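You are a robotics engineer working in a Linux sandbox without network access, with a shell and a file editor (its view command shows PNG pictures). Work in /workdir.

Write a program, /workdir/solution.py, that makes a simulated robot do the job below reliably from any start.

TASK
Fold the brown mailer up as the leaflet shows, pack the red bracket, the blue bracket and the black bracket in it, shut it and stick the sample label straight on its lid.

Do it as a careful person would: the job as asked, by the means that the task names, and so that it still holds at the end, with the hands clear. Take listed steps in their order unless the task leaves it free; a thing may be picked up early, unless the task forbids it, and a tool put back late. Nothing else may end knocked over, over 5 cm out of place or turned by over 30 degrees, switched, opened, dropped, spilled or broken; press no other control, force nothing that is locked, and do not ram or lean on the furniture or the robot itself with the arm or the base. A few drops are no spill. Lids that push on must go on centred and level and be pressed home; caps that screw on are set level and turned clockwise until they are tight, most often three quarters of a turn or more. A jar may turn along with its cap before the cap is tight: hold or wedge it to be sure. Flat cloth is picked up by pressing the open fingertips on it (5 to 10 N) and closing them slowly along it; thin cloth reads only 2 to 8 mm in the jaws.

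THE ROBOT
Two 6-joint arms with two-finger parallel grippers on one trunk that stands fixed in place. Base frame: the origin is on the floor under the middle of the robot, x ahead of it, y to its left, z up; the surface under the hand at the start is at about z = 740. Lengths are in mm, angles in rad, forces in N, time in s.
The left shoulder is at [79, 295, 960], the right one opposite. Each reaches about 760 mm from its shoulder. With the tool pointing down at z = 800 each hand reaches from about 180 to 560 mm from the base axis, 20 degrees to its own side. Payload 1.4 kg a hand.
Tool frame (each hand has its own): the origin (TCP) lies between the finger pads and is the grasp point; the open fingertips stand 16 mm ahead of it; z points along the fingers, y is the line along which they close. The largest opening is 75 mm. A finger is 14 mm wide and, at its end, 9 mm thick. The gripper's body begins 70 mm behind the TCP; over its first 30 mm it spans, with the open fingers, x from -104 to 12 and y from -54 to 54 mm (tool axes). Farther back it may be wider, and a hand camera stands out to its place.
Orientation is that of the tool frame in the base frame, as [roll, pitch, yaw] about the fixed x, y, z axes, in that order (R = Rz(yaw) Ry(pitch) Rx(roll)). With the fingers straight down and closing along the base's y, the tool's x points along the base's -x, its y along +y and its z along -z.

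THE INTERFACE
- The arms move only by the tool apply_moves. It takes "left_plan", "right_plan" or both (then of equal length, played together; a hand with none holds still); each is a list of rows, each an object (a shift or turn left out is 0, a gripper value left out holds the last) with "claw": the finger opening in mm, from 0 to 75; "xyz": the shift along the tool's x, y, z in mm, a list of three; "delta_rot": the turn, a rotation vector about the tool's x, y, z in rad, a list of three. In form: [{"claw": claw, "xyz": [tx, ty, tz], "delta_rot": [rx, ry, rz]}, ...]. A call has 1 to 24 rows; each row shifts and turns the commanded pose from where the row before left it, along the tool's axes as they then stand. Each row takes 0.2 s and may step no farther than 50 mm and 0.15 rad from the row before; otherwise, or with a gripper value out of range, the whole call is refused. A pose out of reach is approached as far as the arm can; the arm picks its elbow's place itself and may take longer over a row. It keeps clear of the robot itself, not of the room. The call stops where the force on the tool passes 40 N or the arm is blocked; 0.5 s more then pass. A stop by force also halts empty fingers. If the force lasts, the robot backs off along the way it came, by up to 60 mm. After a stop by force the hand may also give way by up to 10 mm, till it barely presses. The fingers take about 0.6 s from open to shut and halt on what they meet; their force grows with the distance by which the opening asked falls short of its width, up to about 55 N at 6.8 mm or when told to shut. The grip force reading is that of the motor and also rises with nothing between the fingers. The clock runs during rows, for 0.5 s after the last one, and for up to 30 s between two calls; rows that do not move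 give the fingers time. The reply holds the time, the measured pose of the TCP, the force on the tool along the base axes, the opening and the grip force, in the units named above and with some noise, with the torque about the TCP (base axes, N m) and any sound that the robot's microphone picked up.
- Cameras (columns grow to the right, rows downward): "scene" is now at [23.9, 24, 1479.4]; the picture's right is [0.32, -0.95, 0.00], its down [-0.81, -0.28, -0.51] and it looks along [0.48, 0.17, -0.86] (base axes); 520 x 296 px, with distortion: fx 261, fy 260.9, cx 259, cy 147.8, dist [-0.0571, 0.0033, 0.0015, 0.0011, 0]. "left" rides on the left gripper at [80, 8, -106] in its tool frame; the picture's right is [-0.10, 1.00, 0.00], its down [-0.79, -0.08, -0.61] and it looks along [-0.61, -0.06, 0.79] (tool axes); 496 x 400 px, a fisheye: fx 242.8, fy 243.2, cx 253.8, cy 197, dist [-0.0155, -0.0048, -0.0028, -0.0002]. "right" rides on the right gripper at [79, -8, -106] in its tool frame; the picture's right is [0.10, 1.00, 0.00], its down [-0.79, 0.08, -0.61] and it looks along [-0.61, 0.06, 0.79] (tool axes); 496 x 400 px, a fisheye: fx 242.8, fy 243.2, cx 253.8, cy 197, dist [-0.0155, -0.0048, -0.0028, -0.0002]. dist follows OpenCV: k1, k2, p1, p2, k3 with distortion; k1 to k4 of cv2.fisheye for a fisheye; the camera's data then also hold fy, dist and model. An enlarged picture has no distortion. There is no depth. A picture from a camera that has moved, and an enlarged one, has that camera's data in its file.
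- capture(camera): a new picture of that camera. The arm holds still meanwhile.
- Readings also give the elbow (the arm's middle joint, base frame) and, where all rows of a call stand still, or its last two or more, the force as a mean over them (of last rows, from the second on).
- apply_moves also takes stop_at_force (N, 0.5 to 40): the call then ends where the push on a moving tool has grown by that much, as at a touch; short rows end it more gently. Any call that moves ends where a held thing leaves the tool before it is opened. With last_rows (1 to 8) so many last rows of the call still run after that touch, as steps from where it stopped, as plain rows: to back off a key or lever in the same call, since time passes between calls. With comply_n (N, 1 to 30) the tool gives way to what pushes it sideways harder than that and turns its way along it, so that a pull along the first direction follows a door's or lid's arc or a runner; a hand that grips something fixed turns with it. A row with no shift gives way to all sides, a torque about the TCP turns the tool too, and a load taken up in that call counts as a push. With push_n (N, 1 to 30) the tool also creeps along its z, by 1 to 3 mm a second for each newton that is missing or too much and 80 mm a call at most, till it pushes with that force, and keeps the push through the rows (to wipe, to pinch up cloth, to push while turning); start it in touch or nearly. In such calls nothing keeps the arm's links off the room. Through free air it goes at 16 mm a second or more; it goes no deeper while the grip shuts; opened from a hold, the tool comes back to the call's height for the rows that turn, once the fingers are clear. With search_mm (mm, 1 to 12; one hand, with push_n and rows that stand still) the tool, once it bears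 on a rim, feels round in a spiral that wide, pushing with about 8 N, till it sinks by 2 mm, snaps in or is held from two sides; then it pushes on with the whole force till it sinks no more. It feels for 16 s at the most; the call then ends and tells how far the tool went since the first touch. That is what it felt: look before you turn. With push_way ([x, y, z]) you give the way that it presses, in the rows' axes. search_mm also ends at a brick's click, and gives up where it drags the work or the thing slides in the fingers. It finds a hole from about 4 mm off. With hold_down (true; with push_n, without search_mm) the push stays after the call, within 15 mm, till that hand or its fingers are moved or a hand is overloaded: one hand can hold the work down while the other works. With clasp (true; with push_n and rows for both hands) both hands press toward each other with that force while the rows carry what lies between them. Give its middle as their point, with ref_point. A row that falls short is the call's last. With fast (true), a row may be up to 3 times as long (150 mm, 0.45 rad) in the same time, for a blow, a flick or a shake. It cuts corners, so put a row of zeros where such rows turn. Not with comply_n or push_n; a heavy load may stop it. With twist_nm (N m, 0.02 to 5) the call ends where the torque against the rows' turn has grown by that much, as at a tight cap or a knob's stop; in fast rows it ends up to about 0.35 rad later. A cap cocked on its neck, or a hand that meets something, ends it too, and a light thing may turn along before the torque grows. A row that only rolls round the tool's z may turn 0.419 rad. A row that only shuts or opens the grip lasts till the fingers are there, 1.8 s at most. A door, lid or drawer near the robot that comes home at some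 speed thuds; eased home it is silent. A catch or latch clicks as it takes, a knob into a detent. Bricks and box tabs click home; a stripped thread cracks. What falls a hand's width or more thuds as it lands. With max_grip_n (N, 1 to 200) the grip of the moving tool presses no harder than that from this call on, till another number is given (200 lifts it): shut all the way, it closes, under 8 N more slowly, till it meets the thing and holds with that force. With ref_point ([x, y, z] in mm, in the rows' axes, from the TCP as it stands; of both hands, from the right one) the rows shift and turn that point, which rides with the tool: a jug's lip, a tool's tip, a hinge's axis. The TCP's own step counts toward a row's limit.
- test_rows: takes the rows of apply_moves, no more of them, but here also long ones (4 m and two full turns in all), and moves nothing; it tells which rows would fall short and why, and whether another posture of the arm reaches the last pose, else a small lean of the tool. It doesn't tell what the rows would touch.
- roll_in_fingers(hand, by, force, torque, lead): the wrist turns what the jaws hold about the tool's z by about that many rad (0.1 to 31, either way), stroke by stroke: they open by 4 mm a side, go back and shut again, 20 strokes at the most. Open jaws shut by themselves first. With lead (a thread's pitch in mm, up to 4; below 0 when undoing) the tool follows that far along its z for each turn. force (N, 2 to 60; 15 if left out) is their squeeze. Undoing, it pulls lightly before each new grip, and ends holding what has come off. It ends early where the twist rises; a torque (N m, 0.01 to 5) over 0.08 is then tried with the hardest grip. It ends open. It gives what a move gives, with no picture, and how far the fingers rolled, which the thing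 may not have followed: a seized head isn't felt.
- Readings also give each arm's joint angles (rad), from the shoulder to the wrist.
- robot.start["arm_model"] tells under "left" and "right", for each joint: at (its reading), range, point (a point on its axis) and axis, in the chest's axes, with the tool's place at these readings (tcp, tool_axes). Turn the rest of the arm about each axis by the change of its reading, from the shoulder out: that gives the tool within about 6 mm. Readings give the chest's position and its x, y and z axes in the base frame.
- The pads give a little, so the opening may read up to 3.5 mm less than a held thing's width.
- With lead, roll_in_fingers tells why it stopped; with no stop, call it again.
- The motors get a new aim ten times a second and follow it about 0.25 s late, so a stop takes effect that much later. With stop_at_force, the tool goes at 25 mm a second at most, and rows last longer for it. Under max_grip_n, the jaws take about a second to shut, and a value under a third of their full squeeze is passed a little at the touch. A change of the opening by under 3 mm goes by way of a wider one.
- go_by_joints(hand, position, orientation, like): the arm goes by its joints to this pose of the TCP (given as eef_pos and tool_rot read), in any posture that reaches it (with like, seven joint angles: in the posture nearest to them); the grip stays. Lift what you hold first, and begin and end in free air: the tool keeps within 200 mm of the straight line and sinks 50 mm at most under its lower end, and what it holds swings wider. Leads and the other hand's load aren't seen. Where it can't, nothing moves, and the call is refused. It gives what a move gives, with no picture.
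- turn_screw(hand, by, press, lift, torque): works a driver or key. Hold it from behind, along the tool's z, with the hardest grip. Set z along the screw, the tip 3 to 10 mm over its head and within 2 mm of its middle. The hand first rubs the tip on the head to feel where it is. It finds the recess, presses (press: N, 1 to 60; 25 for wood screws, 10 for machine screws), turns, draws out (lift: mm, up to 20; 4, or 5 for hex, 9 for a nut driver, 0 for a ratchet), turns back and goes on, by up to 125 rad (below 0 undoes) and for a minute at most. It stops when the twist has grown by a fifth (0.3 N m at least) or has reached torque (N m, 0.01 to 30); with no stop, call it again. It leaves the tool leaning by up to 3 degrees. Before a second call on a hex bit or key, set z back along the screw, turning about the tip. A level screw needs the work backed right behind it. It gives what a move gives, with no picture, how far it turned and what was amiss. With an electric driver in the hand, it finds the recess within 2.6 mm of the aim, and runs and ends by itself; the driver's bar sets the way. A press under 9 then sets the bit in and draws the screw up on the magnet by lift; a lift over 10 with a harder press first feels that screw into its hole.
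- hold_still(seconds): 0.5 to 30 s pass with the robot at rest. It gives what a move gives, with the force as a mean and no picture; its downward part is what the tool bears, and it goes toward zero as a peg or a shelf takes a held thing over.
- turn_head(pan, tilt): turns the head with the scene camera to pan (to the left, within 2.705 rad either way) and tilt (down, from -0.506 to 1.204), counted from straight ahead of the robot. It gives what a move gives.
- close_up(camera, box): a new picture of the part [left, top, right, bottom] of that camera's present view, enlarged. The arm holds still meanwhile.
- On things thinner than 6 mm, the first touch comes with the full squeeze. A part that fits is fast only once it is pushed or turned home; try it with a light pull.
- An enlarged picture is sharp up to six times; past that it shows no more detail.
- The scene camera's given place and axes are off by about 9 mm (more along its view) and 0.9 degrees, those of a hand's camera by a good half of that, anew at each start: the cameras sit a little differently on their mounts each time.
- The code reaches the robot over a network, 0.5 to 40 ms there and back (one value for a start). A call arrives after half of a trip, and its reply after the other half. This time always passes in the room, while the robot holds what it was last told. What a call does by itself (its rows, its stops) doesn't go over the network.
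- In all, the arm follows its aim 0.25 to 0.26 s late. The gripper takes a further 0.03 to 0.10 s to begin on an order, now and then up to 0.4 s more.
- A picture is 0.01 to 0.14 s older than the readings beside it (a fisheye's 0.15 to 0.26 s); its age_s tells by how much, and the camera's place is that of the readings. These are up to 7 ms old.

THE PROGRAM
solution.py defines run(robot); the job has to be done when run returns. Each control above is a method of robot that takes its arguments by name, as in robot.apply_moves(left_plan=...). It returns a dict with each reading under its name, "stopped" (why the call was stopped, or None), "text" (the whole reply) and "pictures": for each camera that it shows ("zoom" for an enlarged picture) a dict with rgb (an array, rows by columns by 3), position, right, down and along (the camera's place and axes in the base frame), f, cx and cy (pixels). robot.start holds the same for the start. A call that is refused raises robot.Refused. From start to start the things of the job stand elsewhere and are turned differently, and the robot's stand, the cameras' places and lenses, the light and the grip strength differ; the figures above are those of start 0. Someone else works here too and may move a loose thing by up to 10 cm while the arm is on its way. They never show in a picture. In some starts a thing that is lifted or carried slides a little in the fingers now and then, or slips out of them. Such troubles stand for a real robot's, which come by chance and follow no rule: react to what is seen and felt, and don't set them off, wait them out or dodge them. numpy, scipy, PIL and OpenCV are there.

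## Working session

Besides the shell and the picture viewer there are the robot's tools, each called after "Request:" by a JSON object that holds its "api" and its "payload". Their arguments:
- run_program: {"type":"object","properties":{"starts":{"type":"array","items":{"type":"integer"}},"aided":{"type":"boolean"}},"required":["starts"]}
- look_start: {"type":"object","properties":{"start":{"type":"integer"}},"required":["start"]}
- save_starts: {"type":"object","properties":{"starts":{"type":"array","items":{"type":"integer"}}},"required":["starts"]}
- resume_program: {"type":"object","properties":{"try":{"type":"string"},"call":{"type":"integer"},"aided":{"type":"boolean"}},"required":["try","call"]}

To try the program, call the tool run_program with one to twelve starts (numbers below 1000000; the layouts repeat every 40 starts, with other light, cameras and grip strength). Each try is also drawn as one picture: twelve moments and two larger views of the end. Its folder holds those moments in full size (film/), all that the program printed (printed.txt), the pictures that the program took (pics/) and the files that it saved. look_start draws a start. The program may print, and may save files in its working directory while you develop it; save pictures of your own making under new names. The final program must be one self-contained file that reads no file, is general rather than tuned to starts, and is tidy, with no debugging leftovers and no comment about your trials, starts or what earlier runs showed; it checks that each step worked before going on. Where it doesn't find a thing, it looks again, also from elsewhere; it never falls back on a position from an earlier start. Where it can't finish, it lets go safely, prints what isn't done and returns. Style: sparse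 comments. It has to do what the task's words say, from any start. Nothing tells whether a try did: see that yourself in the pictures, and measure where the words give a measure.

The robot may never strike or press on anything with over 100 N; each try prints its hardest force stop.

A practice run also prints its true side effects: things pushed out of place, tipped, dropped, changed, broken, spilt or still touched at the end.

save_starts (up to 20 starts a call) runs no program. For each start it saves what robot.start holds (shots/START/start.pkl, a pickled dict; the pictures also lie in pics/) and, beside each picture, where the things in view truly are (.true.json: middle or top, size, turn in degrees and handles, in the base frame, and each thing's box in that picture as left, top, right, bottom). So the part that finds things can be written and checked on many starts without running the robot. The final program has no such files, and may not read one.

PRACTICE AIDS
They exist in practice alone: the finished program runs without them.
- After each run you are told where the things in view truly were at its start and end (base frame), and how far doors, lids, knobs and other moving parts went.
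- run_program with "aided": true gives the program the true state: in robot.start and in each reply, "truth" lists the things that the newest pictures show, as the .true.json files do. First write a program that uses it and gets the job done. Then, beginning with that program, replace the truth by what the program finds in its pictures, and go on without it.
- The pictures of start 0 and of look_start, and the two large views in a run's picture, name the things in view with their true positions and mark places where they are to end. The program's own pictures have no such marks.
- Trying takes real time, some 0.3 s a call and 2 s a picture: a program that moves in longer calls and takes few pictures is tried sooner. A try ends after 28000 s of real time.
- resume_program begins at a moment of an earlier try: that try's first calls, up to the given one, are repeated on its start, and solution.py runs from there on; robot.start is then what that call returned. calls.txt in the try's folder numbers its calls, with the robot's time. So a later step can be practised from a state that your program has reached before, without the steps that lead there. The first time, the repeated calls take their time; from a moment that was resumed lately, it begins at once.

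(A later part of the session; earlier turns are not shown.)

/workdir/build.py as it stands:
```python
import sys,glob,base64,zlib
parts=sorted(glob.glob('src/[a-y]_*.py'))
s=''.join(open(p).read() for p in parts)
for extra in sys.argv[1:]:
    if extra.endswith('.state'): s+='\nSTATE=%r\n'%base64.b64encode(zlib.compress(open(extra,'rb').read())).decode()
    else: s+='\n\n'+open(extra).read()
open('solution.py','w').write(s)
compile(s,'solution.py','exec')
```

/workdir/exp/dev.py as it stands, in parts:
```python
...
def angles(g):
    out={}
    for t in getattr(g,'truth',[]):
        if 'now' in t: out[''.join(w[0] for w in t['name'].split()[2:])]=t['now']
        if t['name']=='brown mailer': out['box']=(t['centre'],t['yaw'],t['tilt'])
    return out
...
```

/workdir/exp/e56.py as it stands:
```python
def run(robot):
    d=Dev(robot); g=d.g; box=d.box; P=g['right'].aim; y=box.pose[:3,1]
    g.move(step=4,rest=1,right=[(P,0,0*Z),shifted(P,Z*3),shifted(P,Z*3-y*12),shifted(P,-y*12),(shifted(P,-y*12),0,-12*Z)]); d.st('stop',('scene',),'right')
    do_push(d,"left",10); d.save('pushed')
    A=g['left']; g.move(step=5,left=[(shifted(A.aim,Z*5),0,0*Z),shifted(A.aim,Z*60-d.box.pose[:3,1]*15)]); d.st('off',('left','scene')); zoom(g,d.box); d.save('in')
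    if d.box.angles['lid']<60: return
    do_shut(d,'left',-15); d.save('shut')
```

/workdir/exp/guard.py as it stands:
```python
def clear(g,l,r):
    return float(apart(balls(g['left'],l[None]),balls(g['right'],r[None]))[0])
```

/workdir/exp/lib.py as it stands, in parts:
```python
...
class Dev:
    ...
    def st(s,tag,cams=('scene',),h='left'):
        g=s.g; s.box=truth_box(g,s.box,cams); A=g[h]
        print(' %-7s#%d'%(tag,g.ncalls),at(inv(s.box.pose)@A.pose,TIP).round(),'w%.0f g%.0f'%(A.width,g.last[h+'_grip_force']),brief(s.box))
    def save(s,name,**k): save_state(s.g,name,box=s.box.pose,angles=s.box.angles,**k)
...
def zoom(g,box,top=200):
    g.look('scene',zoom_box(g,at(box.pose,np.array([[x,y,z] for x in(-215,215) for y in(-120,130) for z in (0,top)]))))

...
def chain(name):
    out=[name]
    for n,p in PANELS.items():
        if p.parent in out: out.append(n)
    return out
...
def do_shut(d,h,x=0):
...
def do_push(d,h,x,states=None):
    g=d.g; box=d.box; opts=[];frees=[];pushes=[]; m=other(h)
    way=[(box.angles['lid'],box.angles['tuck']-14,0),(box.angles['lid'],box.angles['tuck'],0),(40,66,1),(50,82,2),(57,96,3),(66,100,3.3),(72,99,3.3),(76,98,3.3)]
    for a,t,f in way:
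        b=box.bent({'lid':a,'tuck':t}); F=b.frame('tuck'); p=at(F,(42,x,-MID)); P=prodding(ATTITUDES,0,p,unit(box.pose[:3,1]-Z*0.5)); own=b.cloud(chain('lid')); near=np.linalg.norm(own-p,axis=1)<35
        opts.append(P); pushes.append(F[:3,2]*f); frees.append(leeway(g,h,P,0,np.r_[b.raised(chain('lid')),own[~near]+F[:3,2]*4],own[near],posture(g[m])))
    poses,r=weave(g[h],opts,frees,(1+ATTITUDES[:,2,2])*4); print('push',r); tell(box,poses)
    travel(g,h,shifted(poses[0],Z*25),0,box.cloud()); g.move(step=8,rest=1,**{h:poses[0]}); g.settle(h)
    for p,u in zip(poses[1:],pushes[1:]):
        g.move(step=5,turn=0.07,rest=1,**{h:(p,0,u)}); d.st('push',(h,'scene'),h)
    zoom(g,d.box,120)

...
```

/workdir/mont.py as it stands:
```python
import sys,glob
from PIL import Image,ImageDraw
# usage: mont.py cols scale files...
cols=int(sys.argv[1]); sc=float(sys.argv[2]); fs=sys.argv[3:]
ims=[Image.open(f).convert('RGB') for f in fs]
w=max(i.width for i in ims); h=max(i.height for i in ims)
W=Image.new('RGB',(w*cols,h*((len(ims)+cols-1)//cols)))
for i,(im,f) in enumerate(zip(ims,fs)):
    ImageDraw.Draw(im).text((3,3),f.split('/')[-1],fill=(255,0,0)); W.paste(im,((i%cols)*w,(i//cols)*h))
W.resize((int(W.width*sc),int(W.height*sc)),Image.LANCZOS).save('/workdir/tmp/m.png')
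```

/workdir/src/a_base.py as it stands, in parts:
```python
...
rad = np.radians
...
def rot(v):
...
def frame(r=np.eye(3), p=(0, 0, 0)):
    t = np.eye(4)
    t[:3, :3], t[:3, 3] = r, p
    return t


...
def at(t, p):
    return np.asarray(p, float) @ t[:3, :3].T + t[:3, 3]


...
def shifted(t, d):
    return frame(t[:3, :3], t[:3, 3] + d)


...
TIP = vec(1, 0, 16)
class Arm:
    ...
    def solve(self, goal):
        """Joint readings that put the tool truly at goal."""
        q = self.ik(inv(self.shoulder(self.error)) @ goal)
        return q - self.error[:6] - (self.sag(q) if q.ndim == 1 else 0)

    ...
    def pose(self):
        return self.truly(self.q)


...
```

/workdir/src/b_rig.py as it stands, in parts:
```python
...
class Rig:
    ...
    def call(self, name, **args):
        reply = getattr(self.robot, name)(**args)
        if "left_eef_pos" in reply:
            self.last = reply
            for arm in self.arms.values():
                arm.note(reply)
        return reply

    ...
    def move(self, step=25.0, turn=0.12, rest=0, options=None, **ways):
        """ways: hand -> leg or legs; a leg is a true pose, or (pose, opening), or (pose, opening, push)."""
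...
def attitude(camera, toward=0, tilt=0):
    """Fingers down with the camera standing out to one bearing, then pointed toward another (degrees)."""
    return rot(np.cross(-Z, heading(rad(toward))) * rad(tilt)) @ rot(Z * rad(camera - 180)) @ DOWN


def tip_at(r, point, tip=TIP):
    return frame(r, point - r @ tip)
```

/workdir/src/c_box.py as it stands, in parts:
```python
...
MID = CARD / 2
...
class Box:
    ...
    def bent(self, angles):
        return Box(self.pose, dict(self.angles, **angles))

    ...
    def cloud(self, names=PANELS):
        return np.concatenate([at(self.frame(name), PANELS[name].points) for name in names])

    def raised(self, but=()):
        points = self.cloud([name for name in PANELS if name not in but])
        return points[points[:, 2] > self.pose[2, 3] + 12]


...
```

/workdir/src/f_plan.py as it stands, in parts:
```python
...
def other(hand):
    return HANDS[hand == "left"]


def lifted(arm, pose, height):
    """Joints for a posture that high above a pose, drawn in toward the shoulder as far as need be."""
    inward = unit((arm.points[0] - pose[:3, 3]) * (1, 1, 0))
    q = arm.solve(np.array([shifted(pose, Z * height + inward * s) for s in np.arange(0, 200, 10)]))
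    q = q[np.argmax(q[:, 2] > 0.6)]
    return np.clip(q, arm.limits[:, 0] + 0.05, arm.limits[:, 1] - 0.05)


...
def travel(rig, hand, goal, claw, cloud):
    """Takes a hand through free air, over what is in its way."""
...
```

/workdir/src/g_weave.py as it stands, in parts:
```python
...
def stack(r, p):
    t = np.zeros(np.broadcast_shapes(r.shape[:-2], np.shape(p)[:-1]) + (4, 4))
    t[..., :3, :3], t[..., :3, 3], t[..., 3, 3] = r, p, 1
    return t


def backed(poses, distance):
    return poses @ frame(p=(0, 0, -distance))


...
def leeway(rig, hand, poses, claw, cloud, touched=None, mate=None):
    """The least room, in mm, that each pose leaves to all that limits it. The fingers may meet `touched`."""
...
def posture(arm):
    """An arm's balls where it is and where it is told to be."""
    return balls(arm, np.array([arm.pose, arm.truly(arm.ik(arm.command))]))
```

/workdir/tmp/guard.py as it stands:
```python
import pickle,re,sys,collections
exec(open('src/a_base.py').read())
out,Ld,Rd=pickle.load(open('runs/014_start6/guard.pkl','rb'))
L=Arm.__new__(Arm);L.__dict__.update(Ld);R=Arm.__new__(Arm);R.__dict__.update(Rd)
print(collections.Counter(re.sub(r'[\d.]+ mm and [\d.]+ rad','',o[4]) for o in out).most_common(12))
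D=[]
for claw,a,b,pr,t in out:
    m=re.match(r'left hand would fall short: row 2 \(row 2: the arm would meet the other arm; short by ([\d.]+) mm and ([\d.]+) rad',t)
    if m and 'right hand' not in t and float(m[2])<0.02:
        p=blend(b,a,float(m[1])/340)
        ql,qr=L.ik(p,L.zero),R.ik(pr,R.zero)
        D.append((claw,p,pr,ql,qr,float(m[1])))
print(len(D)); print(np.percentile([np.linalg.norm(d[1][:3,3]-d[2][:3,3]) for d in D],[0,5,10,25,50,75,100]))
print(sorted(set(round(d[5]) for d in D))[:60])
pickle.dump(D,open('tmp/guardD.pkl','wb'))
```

Request:
{"api": "resume_program", "payload": {"try": "100_start6", "call": 631, "aided": true}}

```text
start 6: the program crashed; ended at 953 s after 2 calls; force stops 0; side effects: none; picture: runs/103_start6/film.png
truly, at the start (base frame, mm): brown mailer middle [451.0, 53.0, 741.0], turned -86.0 degrees; red bracket middle [473.0, -246.0, 758.0], turned -1.0 degrees; brown mailer inside top [455.0, 53.0, 743.0], turned -86.0 degrees; blue bracket middle [364.0, -201.0, 758.0], turned 106.0 degrees; black bracket middle [401.0, -269.0, 758.0], turned -48.0 degrees; sample label middle [614.0, -165.0, 815.0], turned -74.0 degrees; brown mailer front wall middle [367.0, 46.0, 741.0], turned to 0.0 degrees (shut 90.0, open 0.0); brown mailer right front ear middle [376.0, -68.0, 741.0], turned to -0.0 degrees (shut 90.0, open 0.0); brown mailer right inner wall middle [466.0, -134.0, 741.0], turned to 0.0 degrees (shut 90.0, open 0.0); brown mailer left front ear middle [359.0, 161.0, 741.0], turned to -0.0 degrees (shut 90.0, open 0.0); pallet bracket middle [420.0, -373.0, 762.0], turned -93.0 degrees; brown mailer right wall top middle [463.0, -102.0, 741.0], turned to 0.0 degrees (shut 90.0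, open 0.0); brown mailer right outer wall middle [461.0, -70.0, 741.0], turned to -0.0 degrees (shut 90.0, open 0.0); pallet bracket middle [420.0, -427.0, 762.0], turned -90.0 degrees; brown mailer left outer wall middle [442.0, 175.0, 741.0], turned to -0.0 degrees (shut 90.0, open 0.0); pallet bracket middle [520.0, -373.0, 762.0], turned -88.0 degrees
truly, at the end (base frame, mm): brown mailer middle [390.0, -39.0, 741.0], turned -98.0 degrees; red bracket middle [384.0, -82.0, 761.0], turned -100.0 degrees; brown mailer inside top [394.0, -40.0, 743.0], turned -98.0 degrees; blue bracket middle [395.0, 3.0, 761.0], turned 84.0 degrees; black bracket middle [393.0, -40.0, 761.0], turned -97.0 degrees; sample label middle [584.0, -175.0, 773.0], turned -74.0 degrees; brown mailer back wall middle [449.0, -47.0, 770.0], turned to 83.8 degrees (shut 90.0, open 0.0); brown mailer right inner wall middle [378.0, -125.0, 772.0], turned to 100.6 degrees (shut 90.0, open 0.0); brown mailer right outer wall middle [377.0, -132.0, 771.0], turned to 89.6 degrees (shut 90.0, open 0.0); brown mailer right wall top middle [378.0, -129.0, 800.0], turned to 78.5 degrees (shut 90.0, open 0.0); brown mailer right lid wing middle [407.0, -119.0, 847.0], turned to 103.5 degrees (shut 90.0, open 0.0); brown mailer lid middle [437.0, -46.0, 852.0], turned to 22.0 degrees (shut 90.0, open 0.0); brown mailer front wall middle [331.0, -31.0, 770.0], turned to 83.9 degrees (shut 90.0, open 0.0); brown mailer left back ear middle [436.0, 45.0, 772.0], turned to 89.4 degrees (shut 90.0, open 0.0); brown mailer left inner wall middle [401.0, 46.0, 772.0], turned to 99.1 degrees (shut 90.0, open 0.0); brown mailer left outer wall middle [402.0, 53.0, 771.0], turned to 89.5 degrees (shut 90.0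, open 0.0)
truly, parts that move: brown mailer front wall turns from 90 (shut) to 0 (open) degrees: 0 at the start, 0 to 83.9 on the way, 83.9 at the end; brown mailer right front ear turns from 90 (shut) to 0 (open) degrees: -0 at the start, -0 to -0 on the way, -0 at the end; brown mailer right inner wall turns from 90 (shut) to 0 (open) degrees: 0 at the start, 0 to 100.6 on the way, 100.6 at the end; brown mailer left front ear turns from 90 (shut) to 0 (open) degrees: -0 at the start, -0 to -0 on the way, -0 at the end; brown mailer right wall top turns from 90 (shut) to 0 (open) degrees: 0 at the start, 0 to 78.5 on the way, 78.5 at the end; brown mailer right outer wall turns from 90 (shut) to 0 (open) degrees: -0 at the start, -0 to 89.6 on the way, 89.6 at the end; brown mailer left outer wall turns from 90 (shut) to 0 (open) degrees: -0 at the start, -0 to 89.5 on the way, 89.5 at the end; brown mailer back wall turns from 90 (shut) to 0 (open) degrees: 83.8 at the start, 83.8 to 83.8 on the way, 83.8 at the end
 stop   #633 [32. 65.  3.] w0 g37 (392 -38 -98 t0) lid=22 tuck=53 lw=104 rw=104
push -0.009766578674316406
   tip [ -6. -10. 195.] tilt 33 lean 158 cam 172
   tip [ -6. -16. 185.] tilt 23 lean 158 cam 171
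   tip [ -8. -51. 147.] tilt 12 lean 118 cam 152
   tip [-12. -59. 118.] tilt 12 lean 78 cam 134
   tip [-15. -57.  96.] tilt 12 lean 38 cam 116
   tip [-15. -58.  77.] tilt 12 lean 18 cam 115
   tip [-15. -60.  66.] tilt 12 lean 38 cam 116
   tip [-15. -61.  59.] tilt 12 lean 78 cam 116
Traceback (most recent call last):
  File "solution.py", line 1351, in run
    do_push(d,"left",10); d.save('pushed')
    ~~~~~~~^^^^^^^^^^^^^
  File "solution.py", line 1319, in do_push
    travel(g,h,shifted(poses[0],Z*25),0,box.cloud()); g.move(step=8,rest=1,**{h:poses[0]}); g.settle(h)
    ~~~~~~^^^^^^^^^^^^^^^^^^^^^^^^^^^^^^^^^^^^^^^^^^
  File "solution.py", line 888, in travel
    rig.move(step=45, turn=0.14, rest=1, **{hand: [(p, claw) for p in best[1]]})
    ~~~~~~~~^^^^^^^^^^^^^^^^^^^^^^^^^^^^^^^^^^^^^^^^^^^^^^^^^^^^^^^^^^^^^^^^^^^^
  File "solution.py", line 334, in move
    paths[hand] += [(self[hand].order(blend(a, b, s), fa + s * (fb - fa)), ca + s * (cb - ca))
                     ~~~~~~~~~~~~~~~~^^^^^^^^^^^^^^^^^^^^^^^^^^^^^^^^^^^^
  File "solution.py", line 204, in order
    raise Failed("a pose is out of the %s arm's reach" % self.hand)
<run_path>.Failed: a pose is out of the left arm's reach
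```

```bash
cd /workdir; sed -i 's/travel(g,h,shifted(poses\[0\],Z\*25),0,box.cloud()); g.move(step=8,rest=1,\*\*{h:poses\[0\]}); g.settle(h)/travel(g,h,poses[0],0,box.cloud())/' exp/lib.py
python3 build.py exp/dev.py runs/100_start6/stop.state exp/guard.py exp/lib.py exp/e56.py
```

```text
(no output)
```

Request:
{"api": "resume_program", "payload": {"try": "100_start6", "call": 631, "aided": true}}

```text
start 6: the program ran to its end; ended at 977 s after 29 calls; force stops 0; side effects: sample box back is still touched; picture: runs/104_start6/film.png
truly, at the start (base frame, mm): brown mailer middle [451.0, 53.0, 741.0], turned -86.0 degrees; red bracket middle [473.0, -246.0, 758.0], turned -1.0 degrees; brown mailer inside top [455.0, 53.0, 743.0], turned -86.0 degrees; blue bracket middle [364.0, -201.0, 758.0], turned 106.0 degrees; black bracket middle [401.0, -269.0, 758.0], turned -48.0 degrees; sample label middle [614.0, -165.0, 815.0], turned -74.0 degrees; brown mailer front wall middle [367.0, 46.0, 741.0], turned to 0.0 degrees (shut 90.0, open 0.0); brown mailer right front ear middle [376.0, -68.0, 741.0], turned to -0.0 degrees (shut 90.0, open 0.0); brown mailer right inner wall middle [466.0, -134.0, 741.0], turned to 0.0 degrees (shut 90.0, open 0.0); brown mailer left front ear middle [359.0, 161.0, 741.0], turned to -0.0 degrees (shut 90.0, open 0.0); pallet bracket middle [420.0, -373.0, 762.0], turned -93.0 degrees; brown mailer right wall top middle [463.0, -102.0, 741.0], turned to 0.0 degrees (shut 90.0, open 0.0); brown mailer right outer wall middle [461.0, -70.0, 741.0], turned to -0.0 degrees (shut 90.0, open 0.0); pallet bracket middle [420.0, -427.0, 762.0], turned -90.0 degrees; brown mailer left outer wall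 middle [442.0, 175.0, 741.0], turned to -0.0 degrees (shut 90.0, open 0.0); pallet bracket middle [520.0, -373.0, 762.0], turned -88.0 degrees
truly, at the end (base frame, mm): brown mailer middle [390.0, -39.0, 741.0], turned -98.0 degrees; blue bracket middle [396.0, 3.0, 761.0], turned 83.0 degrees; sample label middle [584.0, -175.0, 773.0], turned -74.0 degrees; brown mailer back wall middle [449.0, -48.0, 771.0], turned to 83.8 degrees (shut 90.0, open 0.0); brown mailer tuck flap middle [369.0, -36.0, 892.0], turned to 57.7 degrees (shut 90.0, open 0.0); brown mailer right inner wall middle [378.0, -125.0, 772.0], turned to 100.6 degrees (shut 90.0, open 0.0); brown mailer right outer wall middle [377.0, -132.0, 771.0], turned to 89.6 degrees (shut 90.0, open 0.0); brown mailer right wall top middle [377.0, -129.0, 800.0], turned to 78.5 degrees (shut 90.0, open 0.0); brown mailer right lid wing middle [394.0, -118.0, 836.0], turned to 103.3 degrees (shut 90.0, open 0.0); brown mailer lid middle [423.0, -44.0, 846.0], turned to 38.0 degrees (shut 90.0, open 0.0); brown mailer front wall middle [331.0, -31.0, 770.0], turned to 83.9 degrees (shut 90.0, open 0.0); brown mailer left lid wing middle [416.0, 35.0, 836.0], turned to 103.3 degrees (shut 90.0, open 0.0); brown mailer left wall top middle [403.0, 50.0, 800.0], turned to 80.1 degrees (shut 90.0, open 0.0); brown mailer left front ear middle [368.0, 55.0, 772.0], turned to 89.4 degrees (shut 90.0, open 0.0); brown mailer left back ear middle [437.0, 45.0, 772.0], turned to 89.4 degrees (shut 90.0, open 0.0); brown mailer left inner wall middle [402.0, 46.0, 772.0], turned to 99.1 degrees (shut 90.0, open 0.0)
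truly, parts that move: brown mailer front wall turns from 90 (shut) to 0 (open) degrees: 0 at the start, 0 to 83.9 on the way, 83.9 at the end; brown mailer right front ear turns from 90 (shut) to 0 (open) degrees: -0 at the start, -0 to 89.5 on the way, 89.5 at the end; brown mailer right inner wall turns from 90 (shut) to 0 (open) degrees: 0 at the start, 0 to 100.6 on the way, 100.6 at the end; brown mailer left front ear turns from 90 (shut) to 0 (open) degrees: -0 at the start, -0 to 89.4 on the way, 89.4 at the end; brown mailer right wall top turns from 90 (shut) to 0 (open) degrees: 0 at the start, 0 to 78.5 on the way, 78.5 at the end; brown mailer right outer wall turns from 90 (shut) to 0 (open) degrees: -0 at the start, -0 to 89.6 on the way, 89.6 at the end; brown mailer left outer wall turns from 90 (shut) to 0 (open) degrees: -0 at the start, -0 to -0 on the way, -0 at the end; brown mailer back wall turns from 90 (shut) to 0 (open) degrees: 83.8 at the start, 83.8 to 83.8 on the way, 83.8 at the end
 stop   #633 [31. 64.  3.] w0 g37 (392 -38 -98 t0) lid=22 tuck=53 lw=104 rw=104
push -0.009766578674316406
   tip [ -6. -10. 195.] tilt 33 lean 158 cam 172
   tip [ -6. -16. 185.] tilt 23 lean 158 cam 171
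   tip [ -8. -51. 147.] tilt 12 lean 118 cam 152
   tip [-12. -59. 118.] tilt 12 lean 78 cam 134
   tip [-15. -57.  96.] tilt 12 lean 38 cam 116
   tip [-15. -58.  77.] tilt 12 lean 18 cam 115
   tip [-15. -60.  66.] tilt 12 lean 38 cam 116
   tip [-15. -61.  59.] tilt 12 lean 78 cam 116
 push   #637 [ -6. -15. 186.] w0 g40 (392 -38 -98 t0) lid=23 tuck=53 lw=103 rw=104
 push   #640 [ -9. -50. 146.] w0 g39 (392 -38 -98 t0) lid=40 tuck=67 lw=103 rw=103
 push   #643 [-11. -57. 118.] w0 g40 (392 -38 -98 t0) lid=49 tuck=81 lw=103 rw=103
 push   #646 [-15. -52. 101.] w0 g40 (392 -38 -98 t0) lid=54 tuck=94 lw=103 rw=103
 push   #649 [-14. -50.  87.] w0 g40 (392 -38 -98 t0) lid=60 tuck=102 lw=103 rw=103
 push   #652 [-15. -53.  73.] w0 g39 (392 -38 -98 t0) lid=68 tuck=101 lw=103 rw=103
 push   #655 [-12. -59.  65.] w0 g40 (392 -38 -98 t0) lid=72 tuck=94 lw=103 rw=103
STATE pushed call 656
 off    #659 [-13. -77. 120.] w0 g39 (392 -38 -98 t0) lid=38 tuck=58 lw=103 rw=103
STATE in call 660
```

```bash
cd /workdir; python3 - <<'E'
s=open('exp/lib.py').read()
s=s.replace("p=at(F,(42,x,-MID)); P=prodding","p=at(F,(36,x,-MID)); P=prodding").replace("(57,96,3),(66,100,3.3),(72,99,3.3),(76,98,3.3)]","(57,94,3),(66,96,3.3),(73,96,3.3),(79,96,3.3)]")
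s=s.replace("g.move(step=5,turn=0.07,rest=1,**{h:(p,0,u)}); d.st('push',(h,'scene'),h)","g.move(step=5,turn=0.07,rest=1,**{h:(p,0,u)}); d.st('push',('scene',),h)")
open('exp/lib.py','w').write(s)
E
cat > exp/e56.py <<'E'
def run(robot):
    d=Dev(robot); g=d.g; box=d.box; P=g['right'].aim; y=box.pose[:3,1]
    g.move(step=4,rest=1,right=[(P,0,0*Z),shifted(P,Z*3),shifted(P,Z*3-y*12),shifted(P,-y*12),(shifted(P,-y*12),0,-12*Z)]); d.st('stop',('scene',),'right')
    do_push(d,"left",10); d.save('pushed')
    A=g['left']; g.move(step=4,left=[(shifted(A.aim,-y*22+Z*3),0,0*Z),shifted(A.aim,Z*70-y*30)]); d.st('off',('left','scene')); zoom(g,d.box); d.save('in')
    if d.box.angles['lid']<60: return
    do_shut(d,'left',15); d.save('shut')
E
python3 build.py exp/dev.py runs/100_start6/stop.state exp/guard.py exp/lib.py exp/e56.py
```

```text
(no output)
```

Request:
{"api": "resume_program", "payload": {"try": "100_start6", "call": 631, "aided": true}}

```text
start 6: the program crashed; ended at 953 s after 2 calls; force stops 0; side effects: none; picture: runs/105_start6/film.png
truly, at the start (base frame, mm): brown mailer middle [451.0, 53.0, 741.0], turned -86.0 degrees; red bracket middle [473.0, -246.0, 758.0], turned -1.0 degrees; brown mailer inside top [455.0, 53.0, 743.0], turned -86.0 degrees; blue bracket middle [364.0, -201.0, 758.0], turned 106.0 degrees; black bracket middle [401.0, -269.0, 758.0], turned -48.0 degrees; sample label middle [614.0, -165.0, 815.0], turned -74.0 degrees; brown mailer front wall middle [367.0, 46.0, 741.0], turned to 0.0 degrees (shut 90.0, open 0.0); brown mailer right front ear middle [376.0, -68.0, 741.0], turned to -0.0 degrees (shut 90.0, open 0.0); brown mailer right inner wall middle [466.0, -134.0, 741.0], turned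 to 0.0 degrees (shut 90.0, open 0.0); brown mailer left front ear middle [359.0, 161.0, 741.0], turned to -0.0 degrees (shut 90.0, open 0.0); pallet bracket middle [420.0, -373.0, 762.0], turned -93.0 degrees; brown mailer right wall top middle [463.0, -102.0, 741.0], turned to 0.0 degrees (shut 90.0, open 0.0); brown mailer right outer wall middle [461.0, -70.0, 741.0], turned to -0.0 degrees (shut 90.0, open 0.0); pallet bracket middle [420.0, -427.0, 762.0], turned -90.0 degrees; brown mailer left outer wall middle [442.0, 175.0, 741.0], turned to -0.0 degrees (shut 90.0, open 0.0); pallet bracket middle [520.0, -373.0, 762.0], turned -88.0 degrees
truly, at the end (base frame, mm): brown mailer middle [389.0, -39.0, 741.0], turned -98.0 degrees; red bracket middle [383.0, -82.0, 761.0], turned -100.0 degrees; brown mailer inside top [393.0, -40.0, 743.0], turned -98.0 degrees; blue bracket middle [395.0, 3.0, 761.0], turned 83.0 degrees; black bracket middle [392.0, -40.0, 761.0], turned -97.0 degrees; sample label middle [584.0, -175.0, 773.0], turned -74.0 degrees; brown mailer back wall middle [448.0, -47.0, 770.0], turned to 83.8 degrees (shut 90.0, open 0.0); brown mailer right inner wall middle [377.0, -125.0, 772.0], turned to 100.6 degrees (shut 90.0, open 0.0); brown mailer right outer wall middle [376.0, -132.0, 771.0], turned to 89.6 degrees (shut 90.0, open 0.0); brown mailer right wall top middle [377.0, -129.0, 800.0], turned to 78.5 degrees (shut 90.0, open 0.0); brown mailer right lid wing middle [406.0, -119.0, 847.0], turned to 103.5 degrees (shut 90.0, open 0.0); brown mailer lid middle [436.0, -46.0, 852.0], turned to 22.0 degrees (shut 90.0, open 0.0); brown mailer front wall middle [330.0, -31.0, 770.0], turned to 83.9 degrees (shut 90.0, open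 0.0); brown mailer left back ear middle [436.0, 45.0, 772.0], turned to 89.4 degrees (shut 90.0, open 0.0); brown mailer left inner wall middle [401.0, 46.0, 772.0], turned to 99.1 degrees (shut 90.0, open 0.0); brown mailer left outer wall middle [402.0, 53.0, 771.0], turned to 89.5 degrees (shut 90.0, open 0.0)
truly, parts that move: brown mailer front wall turns from 90 (shut) to 0 (open) degrees: 0 at the start, 0 to 83.9 on the way, 83.9 at the end; brown mailer right front ear turns from 90 (shut) to 0 (open) degrees: -0 at the start, -0 to -0 on the way, -0 at the end; brown mailer right inner wall turns from 90 (shut) to 0 (open) degrees: 0 at the start, 0 to 100.6 on the way, 100.6 at the end; brown mailer left front ear turns from 90 (shut) to 0 (open) degrees: -0 at the start, -0 to -0 on the way, -0 at the end; brown mailer right wall top turns from 90 (shut) to 0 (open) degrees: 0 at the start, 0 to 78.5 on the way, 78.5 at the end; brown mailer right outer wall turns from 90 (shut) to 0 (open) degrees: -0 at the start, -0 to 89.6 on the way, 89.6 at the end; brown mailer left outer wall turns from 90 (shut) to 0 (open) degrees: -0 at the start, -0 to 89.5 on the way, 89.5 at the end; brown mailer back wall turns from 90 (shut) to 0 (open) degrees: 83.8 at the start, 83.8 to 83.8 on the way, 83.8 at the end
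 stop   #633 [32. 64.  4.] w0 g37 (391 -38 -98 t0) lid=22 tuck=53 lw=104 rw=104
push -0.12327766418457031
   tip [ -7.  -2. 188.] tilt 23 lean 178 cam -83
   tip [ -4.  -8. 182.] tilt 23 lean 178 cam -100
   tip [ -9. -45. 147.] tilt 12 lean 158 cam -136
   tip [-12. -55. 119.] tilt 0 lean -180 cam -154
   tip [-14. -54. 100.] tilt 0 lean -180 cam -172
   tip [ -6. -58.  82.] tilt 0 lean -180 cam 170
   tip [ -6. -60.  68.] tilt 0 lean -180 cam 170
   tip [ -6. -61.  59.] tilt 12 lean 118 cam 170
  r = _umath_linalg.det(a, signature=signature)
Traceback (most recent call last):
  File "solution.py", line 1351, in run
    do_push(d,"left",10); d.save('pushed')
    ~~~~~~~^^^^^^^^^^^^^
  File "solution.py", line 1319, in do_push
    travel(g,h,poses[0],0,box.cloud())
    ~~~~~~^^^^^^^^^^^^^^^^^^^^^^^^^^^^
  File "solution.py", line 878, in travel
    poses = between(arm, stations if up else stations[::3])
  File "solution.py", line 866, in between
    *np.divide(gap(arm.fk(a), arm.fk(b)), (step, 0.11)), 1)))
               ~~~^^^^^^^^^^^^^^^^^^^^^^
  File "solution.py", line 85, in gap
    return np.linalg.norm(a[:3, 3] - b[:3, 3]), np.linalg.norm(rotvec(a[:3, :3].T @ b[:3, :3]))
                                                               ~~~~~~^^^^^^^^^^^^^^^^^^^^^^^^^
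  File "solution.py", line 41, in rotvec
    return Rotation.from_matrix(r).as_rotvec()
           ~~~~~~~~~~~~~~~~~~~~^^^
  File "scipy/spatial/transform/_rotation.pyx", line 1159, in scipy.spatial.transform._rotation.Rotation.from_matrix
numpy.linalg.LinAlgError: SVD did not converge
```

```bash
cd /workdir; python3 - <<'E'
s=open('src/f_plan.py').read()
s=s.replace("    q = q[np.argmax(q[:, 2] > 0.6)]\n","    q = q[np.argmax(q[:, 2] > 0.6)] if (q[:, 2] > 0.6).any() else arm.solve(pose)\n")
open('src/f_plan.py','w').write(s)
E
python3 build.py exp/dev.py runs/100_start6/stop.state exp/guard.py exp/lib.py exp/e56.py
```

```text
(no output)
```

Request:
{"api": "resume_program", "payload": {"try": "100_start6", "call": 631, "aided": true}}

```text
start 6: the program ran to its end; ended at 979 s after 22 calls; force stops 0; side effects: sample box back is still touched; picture: runs/106_start6/film.png
truly, at the start (base frame, mm): brown mailer middle [451.0, 53.0, 741.0], turned -86.0 degrees; red bracket middle [473.0, -246.0, 758.0], turned -1.0 degrees; brown mailer inside top [455.0, 53.0, 743.0], turned -86.0 degrees; blue bracket middle [364.0, -201.0, 758.0], turned 106.0 degrees; black bracket middle [401.0, -269.0, 758.0], turned -48.0 degrees; sample label middle [614.0, -165.0, 815.0], turned -74.0 degrees; brown mailer front wall middle [367.0, 46.0, 741.0], turned to 0.0 degrees (shut 90.0, open 0.0); brown mailer right front ear middle [376.0, -68.0, 741.0], turned to -0.0 degrees (shut 90.0, open 0.0); brown mailer right inner wall middle [466.0, -134.0, 741.0], turned to 0.0 degrees (shut 90.0, open 0.0); brown mailer left front ear middle [359.0, 161.0, 741.0], turned to -0.0 degrees (shut 90.0, open 0.0); pallet bracket middle [420.0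, -373.0, 762.0], turned -93.0 degrees; brown mailer right wall top middle [463.0, -102.0, 741.0], turned to 0.0 degrees (shut 90.0, open 0.0); brown mailer right outer wall middle [461.0, -70.0, 741.0], turned to -0.0 degrees (shut 90.0, open 0.0); pallet bracket middle [420.0, -427.0, 762.0], turned -90.0 degrees; brown mailer left outer wall middle [442.0, 175.0, 741.0], turned to -0.0 degrees (shut 90.0, open 0.0); pallet bracket middle [520.0, -373.0, 762.0], turned -88.0 degrees
truly, at the end (base frame, mm): brown mailer middle [388.0, -40.0, 741.0], turned -98.0 degrees; red bracket middle [382.0, -83.0, 761.0], turned -100.0 degrees; blue bracket middle [394.0, 2.0, 761.0], turned 83.0 degrees; sample label middle [584.0, -175.0, 773.0], turned -74.0 degrees; brown mailer back wall middle [447.0, -49.0, 771.0], turned to 83.8 degrees (shut 90.0, open 0.0); brown mailer tuck flap middle [363.0, -37.0, 890.0], turned to 55.7 degrees (shut 90.0, open 0.0); brown mailer right inner wall middle [375.0, -126.0, 772.0], turned to 100.6 degrees (shut 90.0, open 0.0); brown mailer right outer wall middle [374.0, -133.0, 771.0], turned to 89.6 degrees (shut 90.0, open 0.0); brown mailer right wall top middle [375.0, -130.0, 800.0], turned to 78.5 degrees (shut 90.0, open 0.0); brown mailer right lid wing middle [391.0, -119.0, 834.0], turned to 103.3 degrees (shut 90.0, open 0.0); brown mailer lid middle [419.0, -45.0, 845.0], turned to 40.6 degrees (shut 90.0, open 0.0); brown mailer front wall middle [329.0, -32.0, 770.0], turned to 83.8 degrees (shut 90.0, open 0.0); brown mailer left lid wing middle [413.0, 34.0, 834.0], turned to 103.3 degrees (shut 90.0, open 0.0); brown mailer left back ear middle [435.0, 44.0, 772.0], turned to 89.4 degrees (shut 90.0, open 0.0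); brown mailer left inner wall middle [401.0, 45.0, 772.0], turned to 99.1 degrees (shut 90.0, open 0.0); brown mailer left wall top middle [401.0, 49.0, 800.0], turned to 80.1 degrees (shut 90.0, open 0.0)
truly, parts that move: brown mailer front wall turns from 90 (shut) to 0 (open) degrees: 0 at the start, 0 to 83.9 on the way, 83.8 at the end; brown mailer right front ear turns from 90 (shut) to 0 (open) degrees: -0 at the start, -0 to 89.5 on the way, 89.5 at the end; brown mailer right inner wall turns from 90 (shut) to 0 (open) degrees: 0 at the start, 0 to 100.6 on the way, 100.6 at the end; brown mailer left front ear turns from 90 (shut) to 0 (open) degrees: -0 at the start, -0 to 89.4 on the way, 89.4 at the end; brown mailer right wall top turns from 90 (shut) to 0 (open) degrees: 0 at the start, 0 to 78.5 on the way, 78.5 at the end; brown mailer right outer wall turns from 90 (shut) to 0 (open) degrees: -0 at the start, -0 to 89.6 on the way, 89.6 at the end; brown mailer left outer wall turns from 90 (shut) to 0 (open) degrees: -0 at the start, -0 to -0 on the way, -0 at the end; brown mailer back wall turns from 90 (shut) to 0 (open) degrees: 83.8 at the start, 83.8 to 83.8 on the way, 83.8 at the end
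 stop   #633 [31. 64.  3.] w0 g37 (390 -38 -98 t0) lid=22 tuck=53 lw=104 rw=104
push -0.12327766418457031
   tip [-10.  -3. 187.] tilt 12 lean 178 cam -83
   tip [-10.  -7. 180.] tilt 12 lean 178 cam -83
   tip [ -6. -44. 148.] tilt 12 lean 158 cam -118
   tip [-12. -55. 119.] tilt 0 lean -180 cam -154
   tip [-14. -54. 100.] tilt 0 lean -180 cam -172
   tip [ -6. -58.  82.] tilt 0 lean -180 cam 170
   tip [ -6. -60.  68.] tilt 0 lean -180 cam 170
   tip [ -6. -61.  59.] tilt 12 lean 118 cam 170
 push   #636 [-10.  -7. 181.] w0 g40 (390 -38 -98 t0) lid=23 tuck=56 lw=103 rw=104
 push   #638 [ -9. -43. 148.] w0 g40 (390 -38 -98 t0) lid=40 tuck=65 lw=103 rw=103
 push   #640 [-16. -51. 121.] w0 g40 (390 -38 -98 t0) lid=49 tuck=80 lw=103 rw=103
 push   #642 [-19. -50. 104.] w0 g40 (390 -38 -98 t0) lid=55 tuck=93 lw=103 rw=103
 push   #644 [-20. -54.  87.] w0 g40 (390 -39 -98 t0) lid=64 tuck=95 lw=103 rw=103
 push   #646 [-20. -56.  73.] w0 g40 (390 -39 -98 t0) lid=71 tuck=98 lw=103 rw=103
 push   #648 [-18. -63.  68.] w0 g40 (390 -39 -98 t0) lid=75 tuck=89 lw=103 rw=103
STATE pushed call 649
 off    #652 [ -6. -89. 128.] w0 g39 (390 -39 -98 t0) lid=41 tuck=56 lw=103 rw=103
STATE in call 653
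```

```bash
cd /workdir; ls runs/106_start6/pics | tr '\n' ' '; python3 mont.py 2 1 $(ls runs/106_start6/pics/*zoom.png | tail -2) $(ls runs/106_start6/pics/*left.png | tail -1) runs/106_start6/film/10*
```

```text
692_scene.json 692_scene.png 694_scene.json 694_scene.png 697_scene.json 697_scene.png 699_scene.json 699_scene.png 701_scene.json 701_scene.png 703_scene.json 703_scene.png 705_scene.json 705_scene.png 707_scene.json 707_scene.png 709_scene.json 709_scene.png 710_zoom.json 710_zoom.png 712_left.json 712_left.png 713_scene.json 713_scene.png 714_zoom.json 714_zoom.png 
```

View /workdir/tmp/m.png

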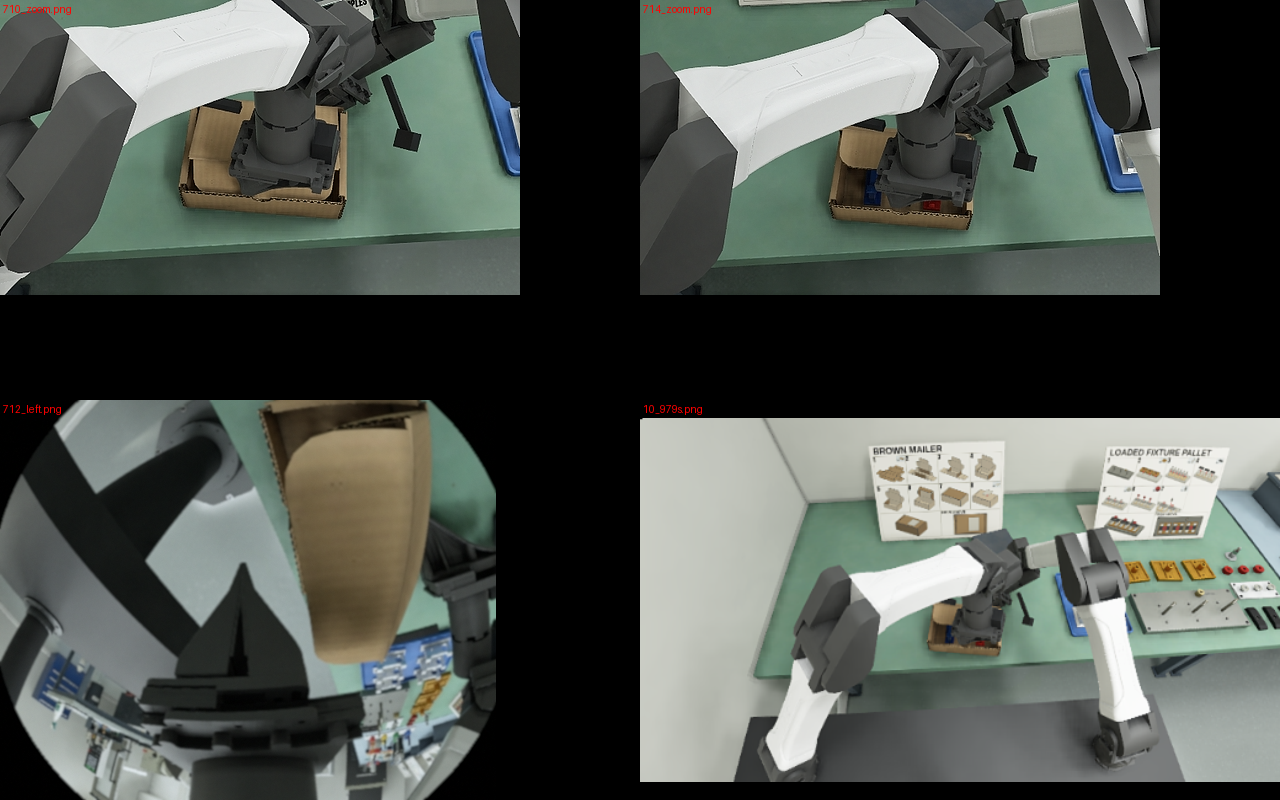

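```bash
cd /workdir; cat >> exp/lib.py <<'E'
def do_push2(d,h,x,claw=42):
    g=d.g; box=d.box; m=other(h); a0,t0=box.angles['lid'],box.angles['tuck']
    info=[(t,l,w,c) for t in (34,40,46) for l in (-24,-12,0,12,24) for w in (-12,0,12) for c in (0,180)]
    R=np.array([box.pose[:3,:3]@rot(Z*rad(w))@rot(Y*rad(l))@rot(X*rad(t))@attitude(c) for t,l,w,c in info]); sign=np.sign(R[:,:,1]@box.pose[:3,1])
    ref=R@TIP-R[:,:,1]*sign[:,None]*claw/2; way=[]; free=99
    for a,t,f in [(a0,t0-16,0),(a0,t0,0),(40,66,1),(50,82,2),(57,94,3),(66,96,3.3),(73,96,3.3)]:
        b=box.bent({'lid':a,'tuck':t}); F=b.frame('tuck'); way.append((stack(R,at(F,(36,x,-MID))-ref),F[:3,2]*f))
        free=np.minimum(free,leeway(g,h,way[-1][0],claw,b.raised(chain('lid')+['front']),None,posture(g[m])))
    for y,z,f in ((-67,62,1),(-68,48,3),(-68,33,7)):
        way.append((stack(R,at(box.pose,(-x,y,z))-ref),-Z*f)); free=np.minimum(free,leeway(g,h,way[-1][0],claw,np.zeros((0,3)),None,posture(g[m])))
    k=np.argmax(np.minimum(free,12)-np.abs(np.array(info)[:,1:3]).sum(1)*0.1); print('push',info[k],free[k])
    travel(g,h,way[0][0][k],claw,box.cloud())
    for P,u in way[1:]:
        g.move(step=5,turn=0.07,rest=1,**{h:(P[k],claw,u)}); d.st('push',('scene',),h)
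    zoom(g,d.box,120); g.call('hold_still',seconds=4)
    g.move(step=5,**{h:[(P[k],claw,0*Z),backed(P[k],60)]})
E
cat > exp/e56.py <<'E'
def run(robot):
    d=Dev(robot); g=d.g; box=d.box; P=g['right'].aim; y=box.pose[:3,1]
    g.move(step=4,rest=1,right=[(P,0,0*Z),shifted(P,Z*3),shifted(P,Z*3-y*12),shifted(P,-y*12),(shifted(P,-y*12),0,-12*Z)]); d.st('stop',('scene',),'right')
    do_push2(d,"left",10); d.st('off',('left','scene')); g.call('hold_still',seconds=20); d.st('later',('left','scene')); zoom(g,d.box); d.save('shut')
E
python3 build.py exp/dev.py runs/100_start6/stop.state exp/guard.py exp/lib.py exp/e56.py
```

```text
(no output)
```

Request:
{"api": "resume_program", "payload": {"try": "100_start6", "call": 631, "aided": true}}

```text
start 6: the program ran to its end; ended at 1004 s after 31 calls; force stops 0; side effects: none; picture: runs/107_start6/film.png
truly, at the start (base frame, mm): brown mailer middle [451.0, 53.0, 741.0], turned -86.0 degrees; red bracket middle [473.0, -246.0, 758.0], turned -1.0 degrees; brown mailer inside top [455.0, 53.0, 743.0], turned -86.0 degrees; blue bracket middle [364.0, -201.0, 758.0], turned 106.0 degrees; black bracket middle [401.0, -269.0, 758.0], turned -48.0 degrees; sample label middle [614.0, -165.0, 815.0], turned -74.0 degrees; brown mailer front wall middle [367.0, 46.0, 741.0], turned to 0.0 degrees (shut 90.0, open 0.0); brown mailer right front ear middle [376.0, -68.0, 741.0], turned to -0.0 degrees (shut 90.0, open 0.0); brown mailer right inner wall middle [466.0, -134.0, 741.0], turned to 0.0 degrees (shut 90.0, open 0.0); brown mailer left front ear middle [359.0, 161.0, 741.0], turned to -0.0 degrees (shut 90.0, open 0.0); pallet bracket middle [420.0, -373.0, 762.0], turned -93.0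 degrees; brown mailer right wall top middle [463.0, -102.0, 741.0], turned to 0.0 degrees (shut 90.0, open 0.0); brown mailer right outer wall middle [461.0, -70.0, 741.0], turned to -0.0 degrees (shut 90.0, open 0.0); pallet bracket middle [420.0, -427.0, 762.0], turned -90.0 degrees; brown mailer left outer wall middle [442.0, 175.0, 741.0], turned to -0.0 degrees (shut 90.0, open 0.0); pallet bracket middle [520.0, -373.0, 762.0], turned -88.0 degrees
truly, at the end (base frame, mm): brown mailer middle [376.0, -37.0, 741.0], turned -98.0 degrees; sample label middle [584.0, -175.0, 773.0], turned -74.0 degrees; brown mailer tuck flap middle [327.0, -31.0, 811.0], turned to 88.9 degrees (shut 90.0, open 0.0); brown mailer back wall middle [435.0, -45.0, 771.0], turned to 83.8 degrees (shut 90.0, open 0.0); brown mailer right back ear middle [399.0, -131.0, 772.0], turned to 89.5 degrees (shut 90.0, open 0.0); brown mailer front wall middle [317.0, -29.0, 770.0], turned to 83.6 degrees (shut 90.0, open 0.0); brown mailer lid middle [387.0, -39.0, 817.0], turned to 77.3 degrees (shut 90.0, open 0.0); brown mailer right inner wall middle [365.0, -123.0, 772.0], turned to 100.6 degrees (shut 90.0, open 0.0); brown mailer right lid wing middle [369.0, -114.0, 798.0], turned to 103.2 degrees (shut 90.0, open 0.0); brown mailer right outer wall middle [364.0, -130.0, 771.0], turned to 89.6 degrees (shut 90.0, open 0.0); brown mailer right wall top middle [364.0, -127.0, 800.0], turned to 78.5 degrees (shut 90.0, open 0.0); brown mailer left lid wing middle [390.0, 39.0, 798.0], turned to 103.2 degrees (shut 90.0, open 0.0); brown mailer left front ear middle [354.0, 57.0, 772.0], turned to 89.4 degrees (shut 90.0, open 0.0); brown mailer left wall top middle [388.0, 52.0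, 800.0], turned to 80.1 degrees (shut 90.0, open 0.0); brown mailer right front ear middle [330.0, -122.0, 772.0], turned to 89.4 degrees (shut 90.0, open 0.0); brown mailer left inner wall middle [388.0, 48.0, 772.0], turned to 99.1 degrees (shut 90.0, open 0.0)
truly, parts that move: brown mailer front wall turns from 90 (shut) to 0 (open) degrees: 0 at the start, 0 to 83.9 on the way, 83.6 at the end; brown mailer right front ear turns from 90 (shut) to 0 (open) degrees: -0 at the start, -0 to 89.4 on the way, 89.4 at the end; brown mailer right inner wall turns from 90 (shut) to 0 (open) degrees: 0 at the start, 0 to 100.6 on the way, 100.6 at the end; brown mailer left front ear turns from 90 (shut) to 0 (open) degrees: -0 at the start, -0 to 89.4 on the way, 89.4 at the end; brown mailer right wall top turns from 90 (shut) to 0 (open) degrees: 0 at the start, 0 to 78.5 on the way, 78.5 at the end; brown mailer right outer wall turns from 90 (shut) to 0 (open) degrees: -0 at the start, -0 to 89.6 on the way, 89.6 at the end; brown mailer left outer wall turns from 90 (shut) to 0 (open) degrees: -0 at the start, -0 to -0 on the way, -0 at the end; brown mailer back wall turns from 90 (shut) to 0 (open) degrees: 83.8 at the start, 83.8 to 83.8 on the way, 83.8 at the end
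 stop   #633 [33. 64.  3.] w0 g37 (391 -38 -98 t0) lid=22 tuck=53 lw=104 rw=104
push (34, 0, 0, 180) 46.6047953526851
 push   #637 [-11.  20. 195.] w42 g0 (391 -38 -98 t0) lid=23 tuck=54 lw=103 rw=104
 push   #639 [-11. -14. 160.] w42 g0 (391 -38 -98 t0) lid=41 tuck=67 lw=103 rw=103
 push   #641 [-12. -23. 133.] w42 g0 (391 -38 -98 t0) lid=51 tuck=79 lw=103 rw=103
 push   #643 [-13. -24. 115.] w42 g0 (391 -38 -98 t0) lid=58 tuck=90 lw=103 rw=103
 push   #645 [-13. -29.  99.] w42 g0 (392 -38 -99 t0) lid=67 tuck=94 lw=103 rw=103
 push   #647 [-14. -31.  84.] w42 g1 (392 -38 -99 t0) lid=74 tuck=93 lw=103 rw=103
 push   #649 [-11. -38.  81.] w42 g1 (387 -38 -98 t0) lid=74 tuck=89 lw=103 rw=103
 push   #651 [-11. -40.  74.] w42 g0 (387 -38 -98 t0) lid=78 tuck=89 lw=103 rw=103
 push   #653 [-12. -39.  72.] w42 g0 (387 -38 -98 t0) lid=78 tuck=89 lw=103 rw=103
 off    #658 [-12. -66.  98.] w42 g0 (378 -36 -98 t0) lid=77 tuck=89 lw=103 rw=103
 later  #661 [-12. -67.  97.] w42 g0 (378 -36 -98 t0) lid=77 tuck=89 lw=103 rw=103
STATE shut call 662
```

```bash
cd /workdir; python3 - <<'E'
s=open('exp/lib.py').read()
a=s.index("    for y,z,f in ((-67,62,1)"); 
s=s[:a]+'''    k=np.argmax(np.minimum(free,12)-np.abs(np.array(info)[:,1:3]).sum(1)*0.1); print('push',info[k],free[k])
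    travel(g,h,way[0][0][k],claw,box.cloud())
    for P,u in way[1:]:
        g.move(step=5,turn=0.07,rest=1,**{h:(P[k],claw,u)}); d.st('push',('scene',),h)
    for c in (32,22,12):
        Q=tip_at(R[k],at(box.pose,(-x,-57,64)),TIP-Y*sign[k]*c/2); g.move(step=3,rest=2,**{h:(Q,c,-Z*4)}); d.st('c%d'%c,('scene',),h)
    zoom(g,d.box,120)
    g.move(step=5,**{h:[(Q,12,0*Z),shifted(Q,Z*30)]}); d.st('up',('scene',),h)
    Q=tip_at(R[k],at(box.pose,(-x,-30,62))); g.move(step=5,rest=2,**{h:[(shifted(Q,Z*30),0),Q,(Q,0,-Z*8)]}); d.st('press',('scene',),h); g.call('hold_still',seconds=5)
    g.move(step=5,**{h:[(Q,0,0*Z),shifted(Q,Z*60)]})
'''
s=s.replace("for t in (34,40,46)","for t in (42,48)")
open('exp/lib.py','w').write(s)
E
sed -i 's/"left",10/"left",25/' exp/e56.py
python3 build.py exp/dev.py runs/100_start6/stop.state exp/guard.py exp/lib.py exp/e56.py
```

```text
(no output)
```

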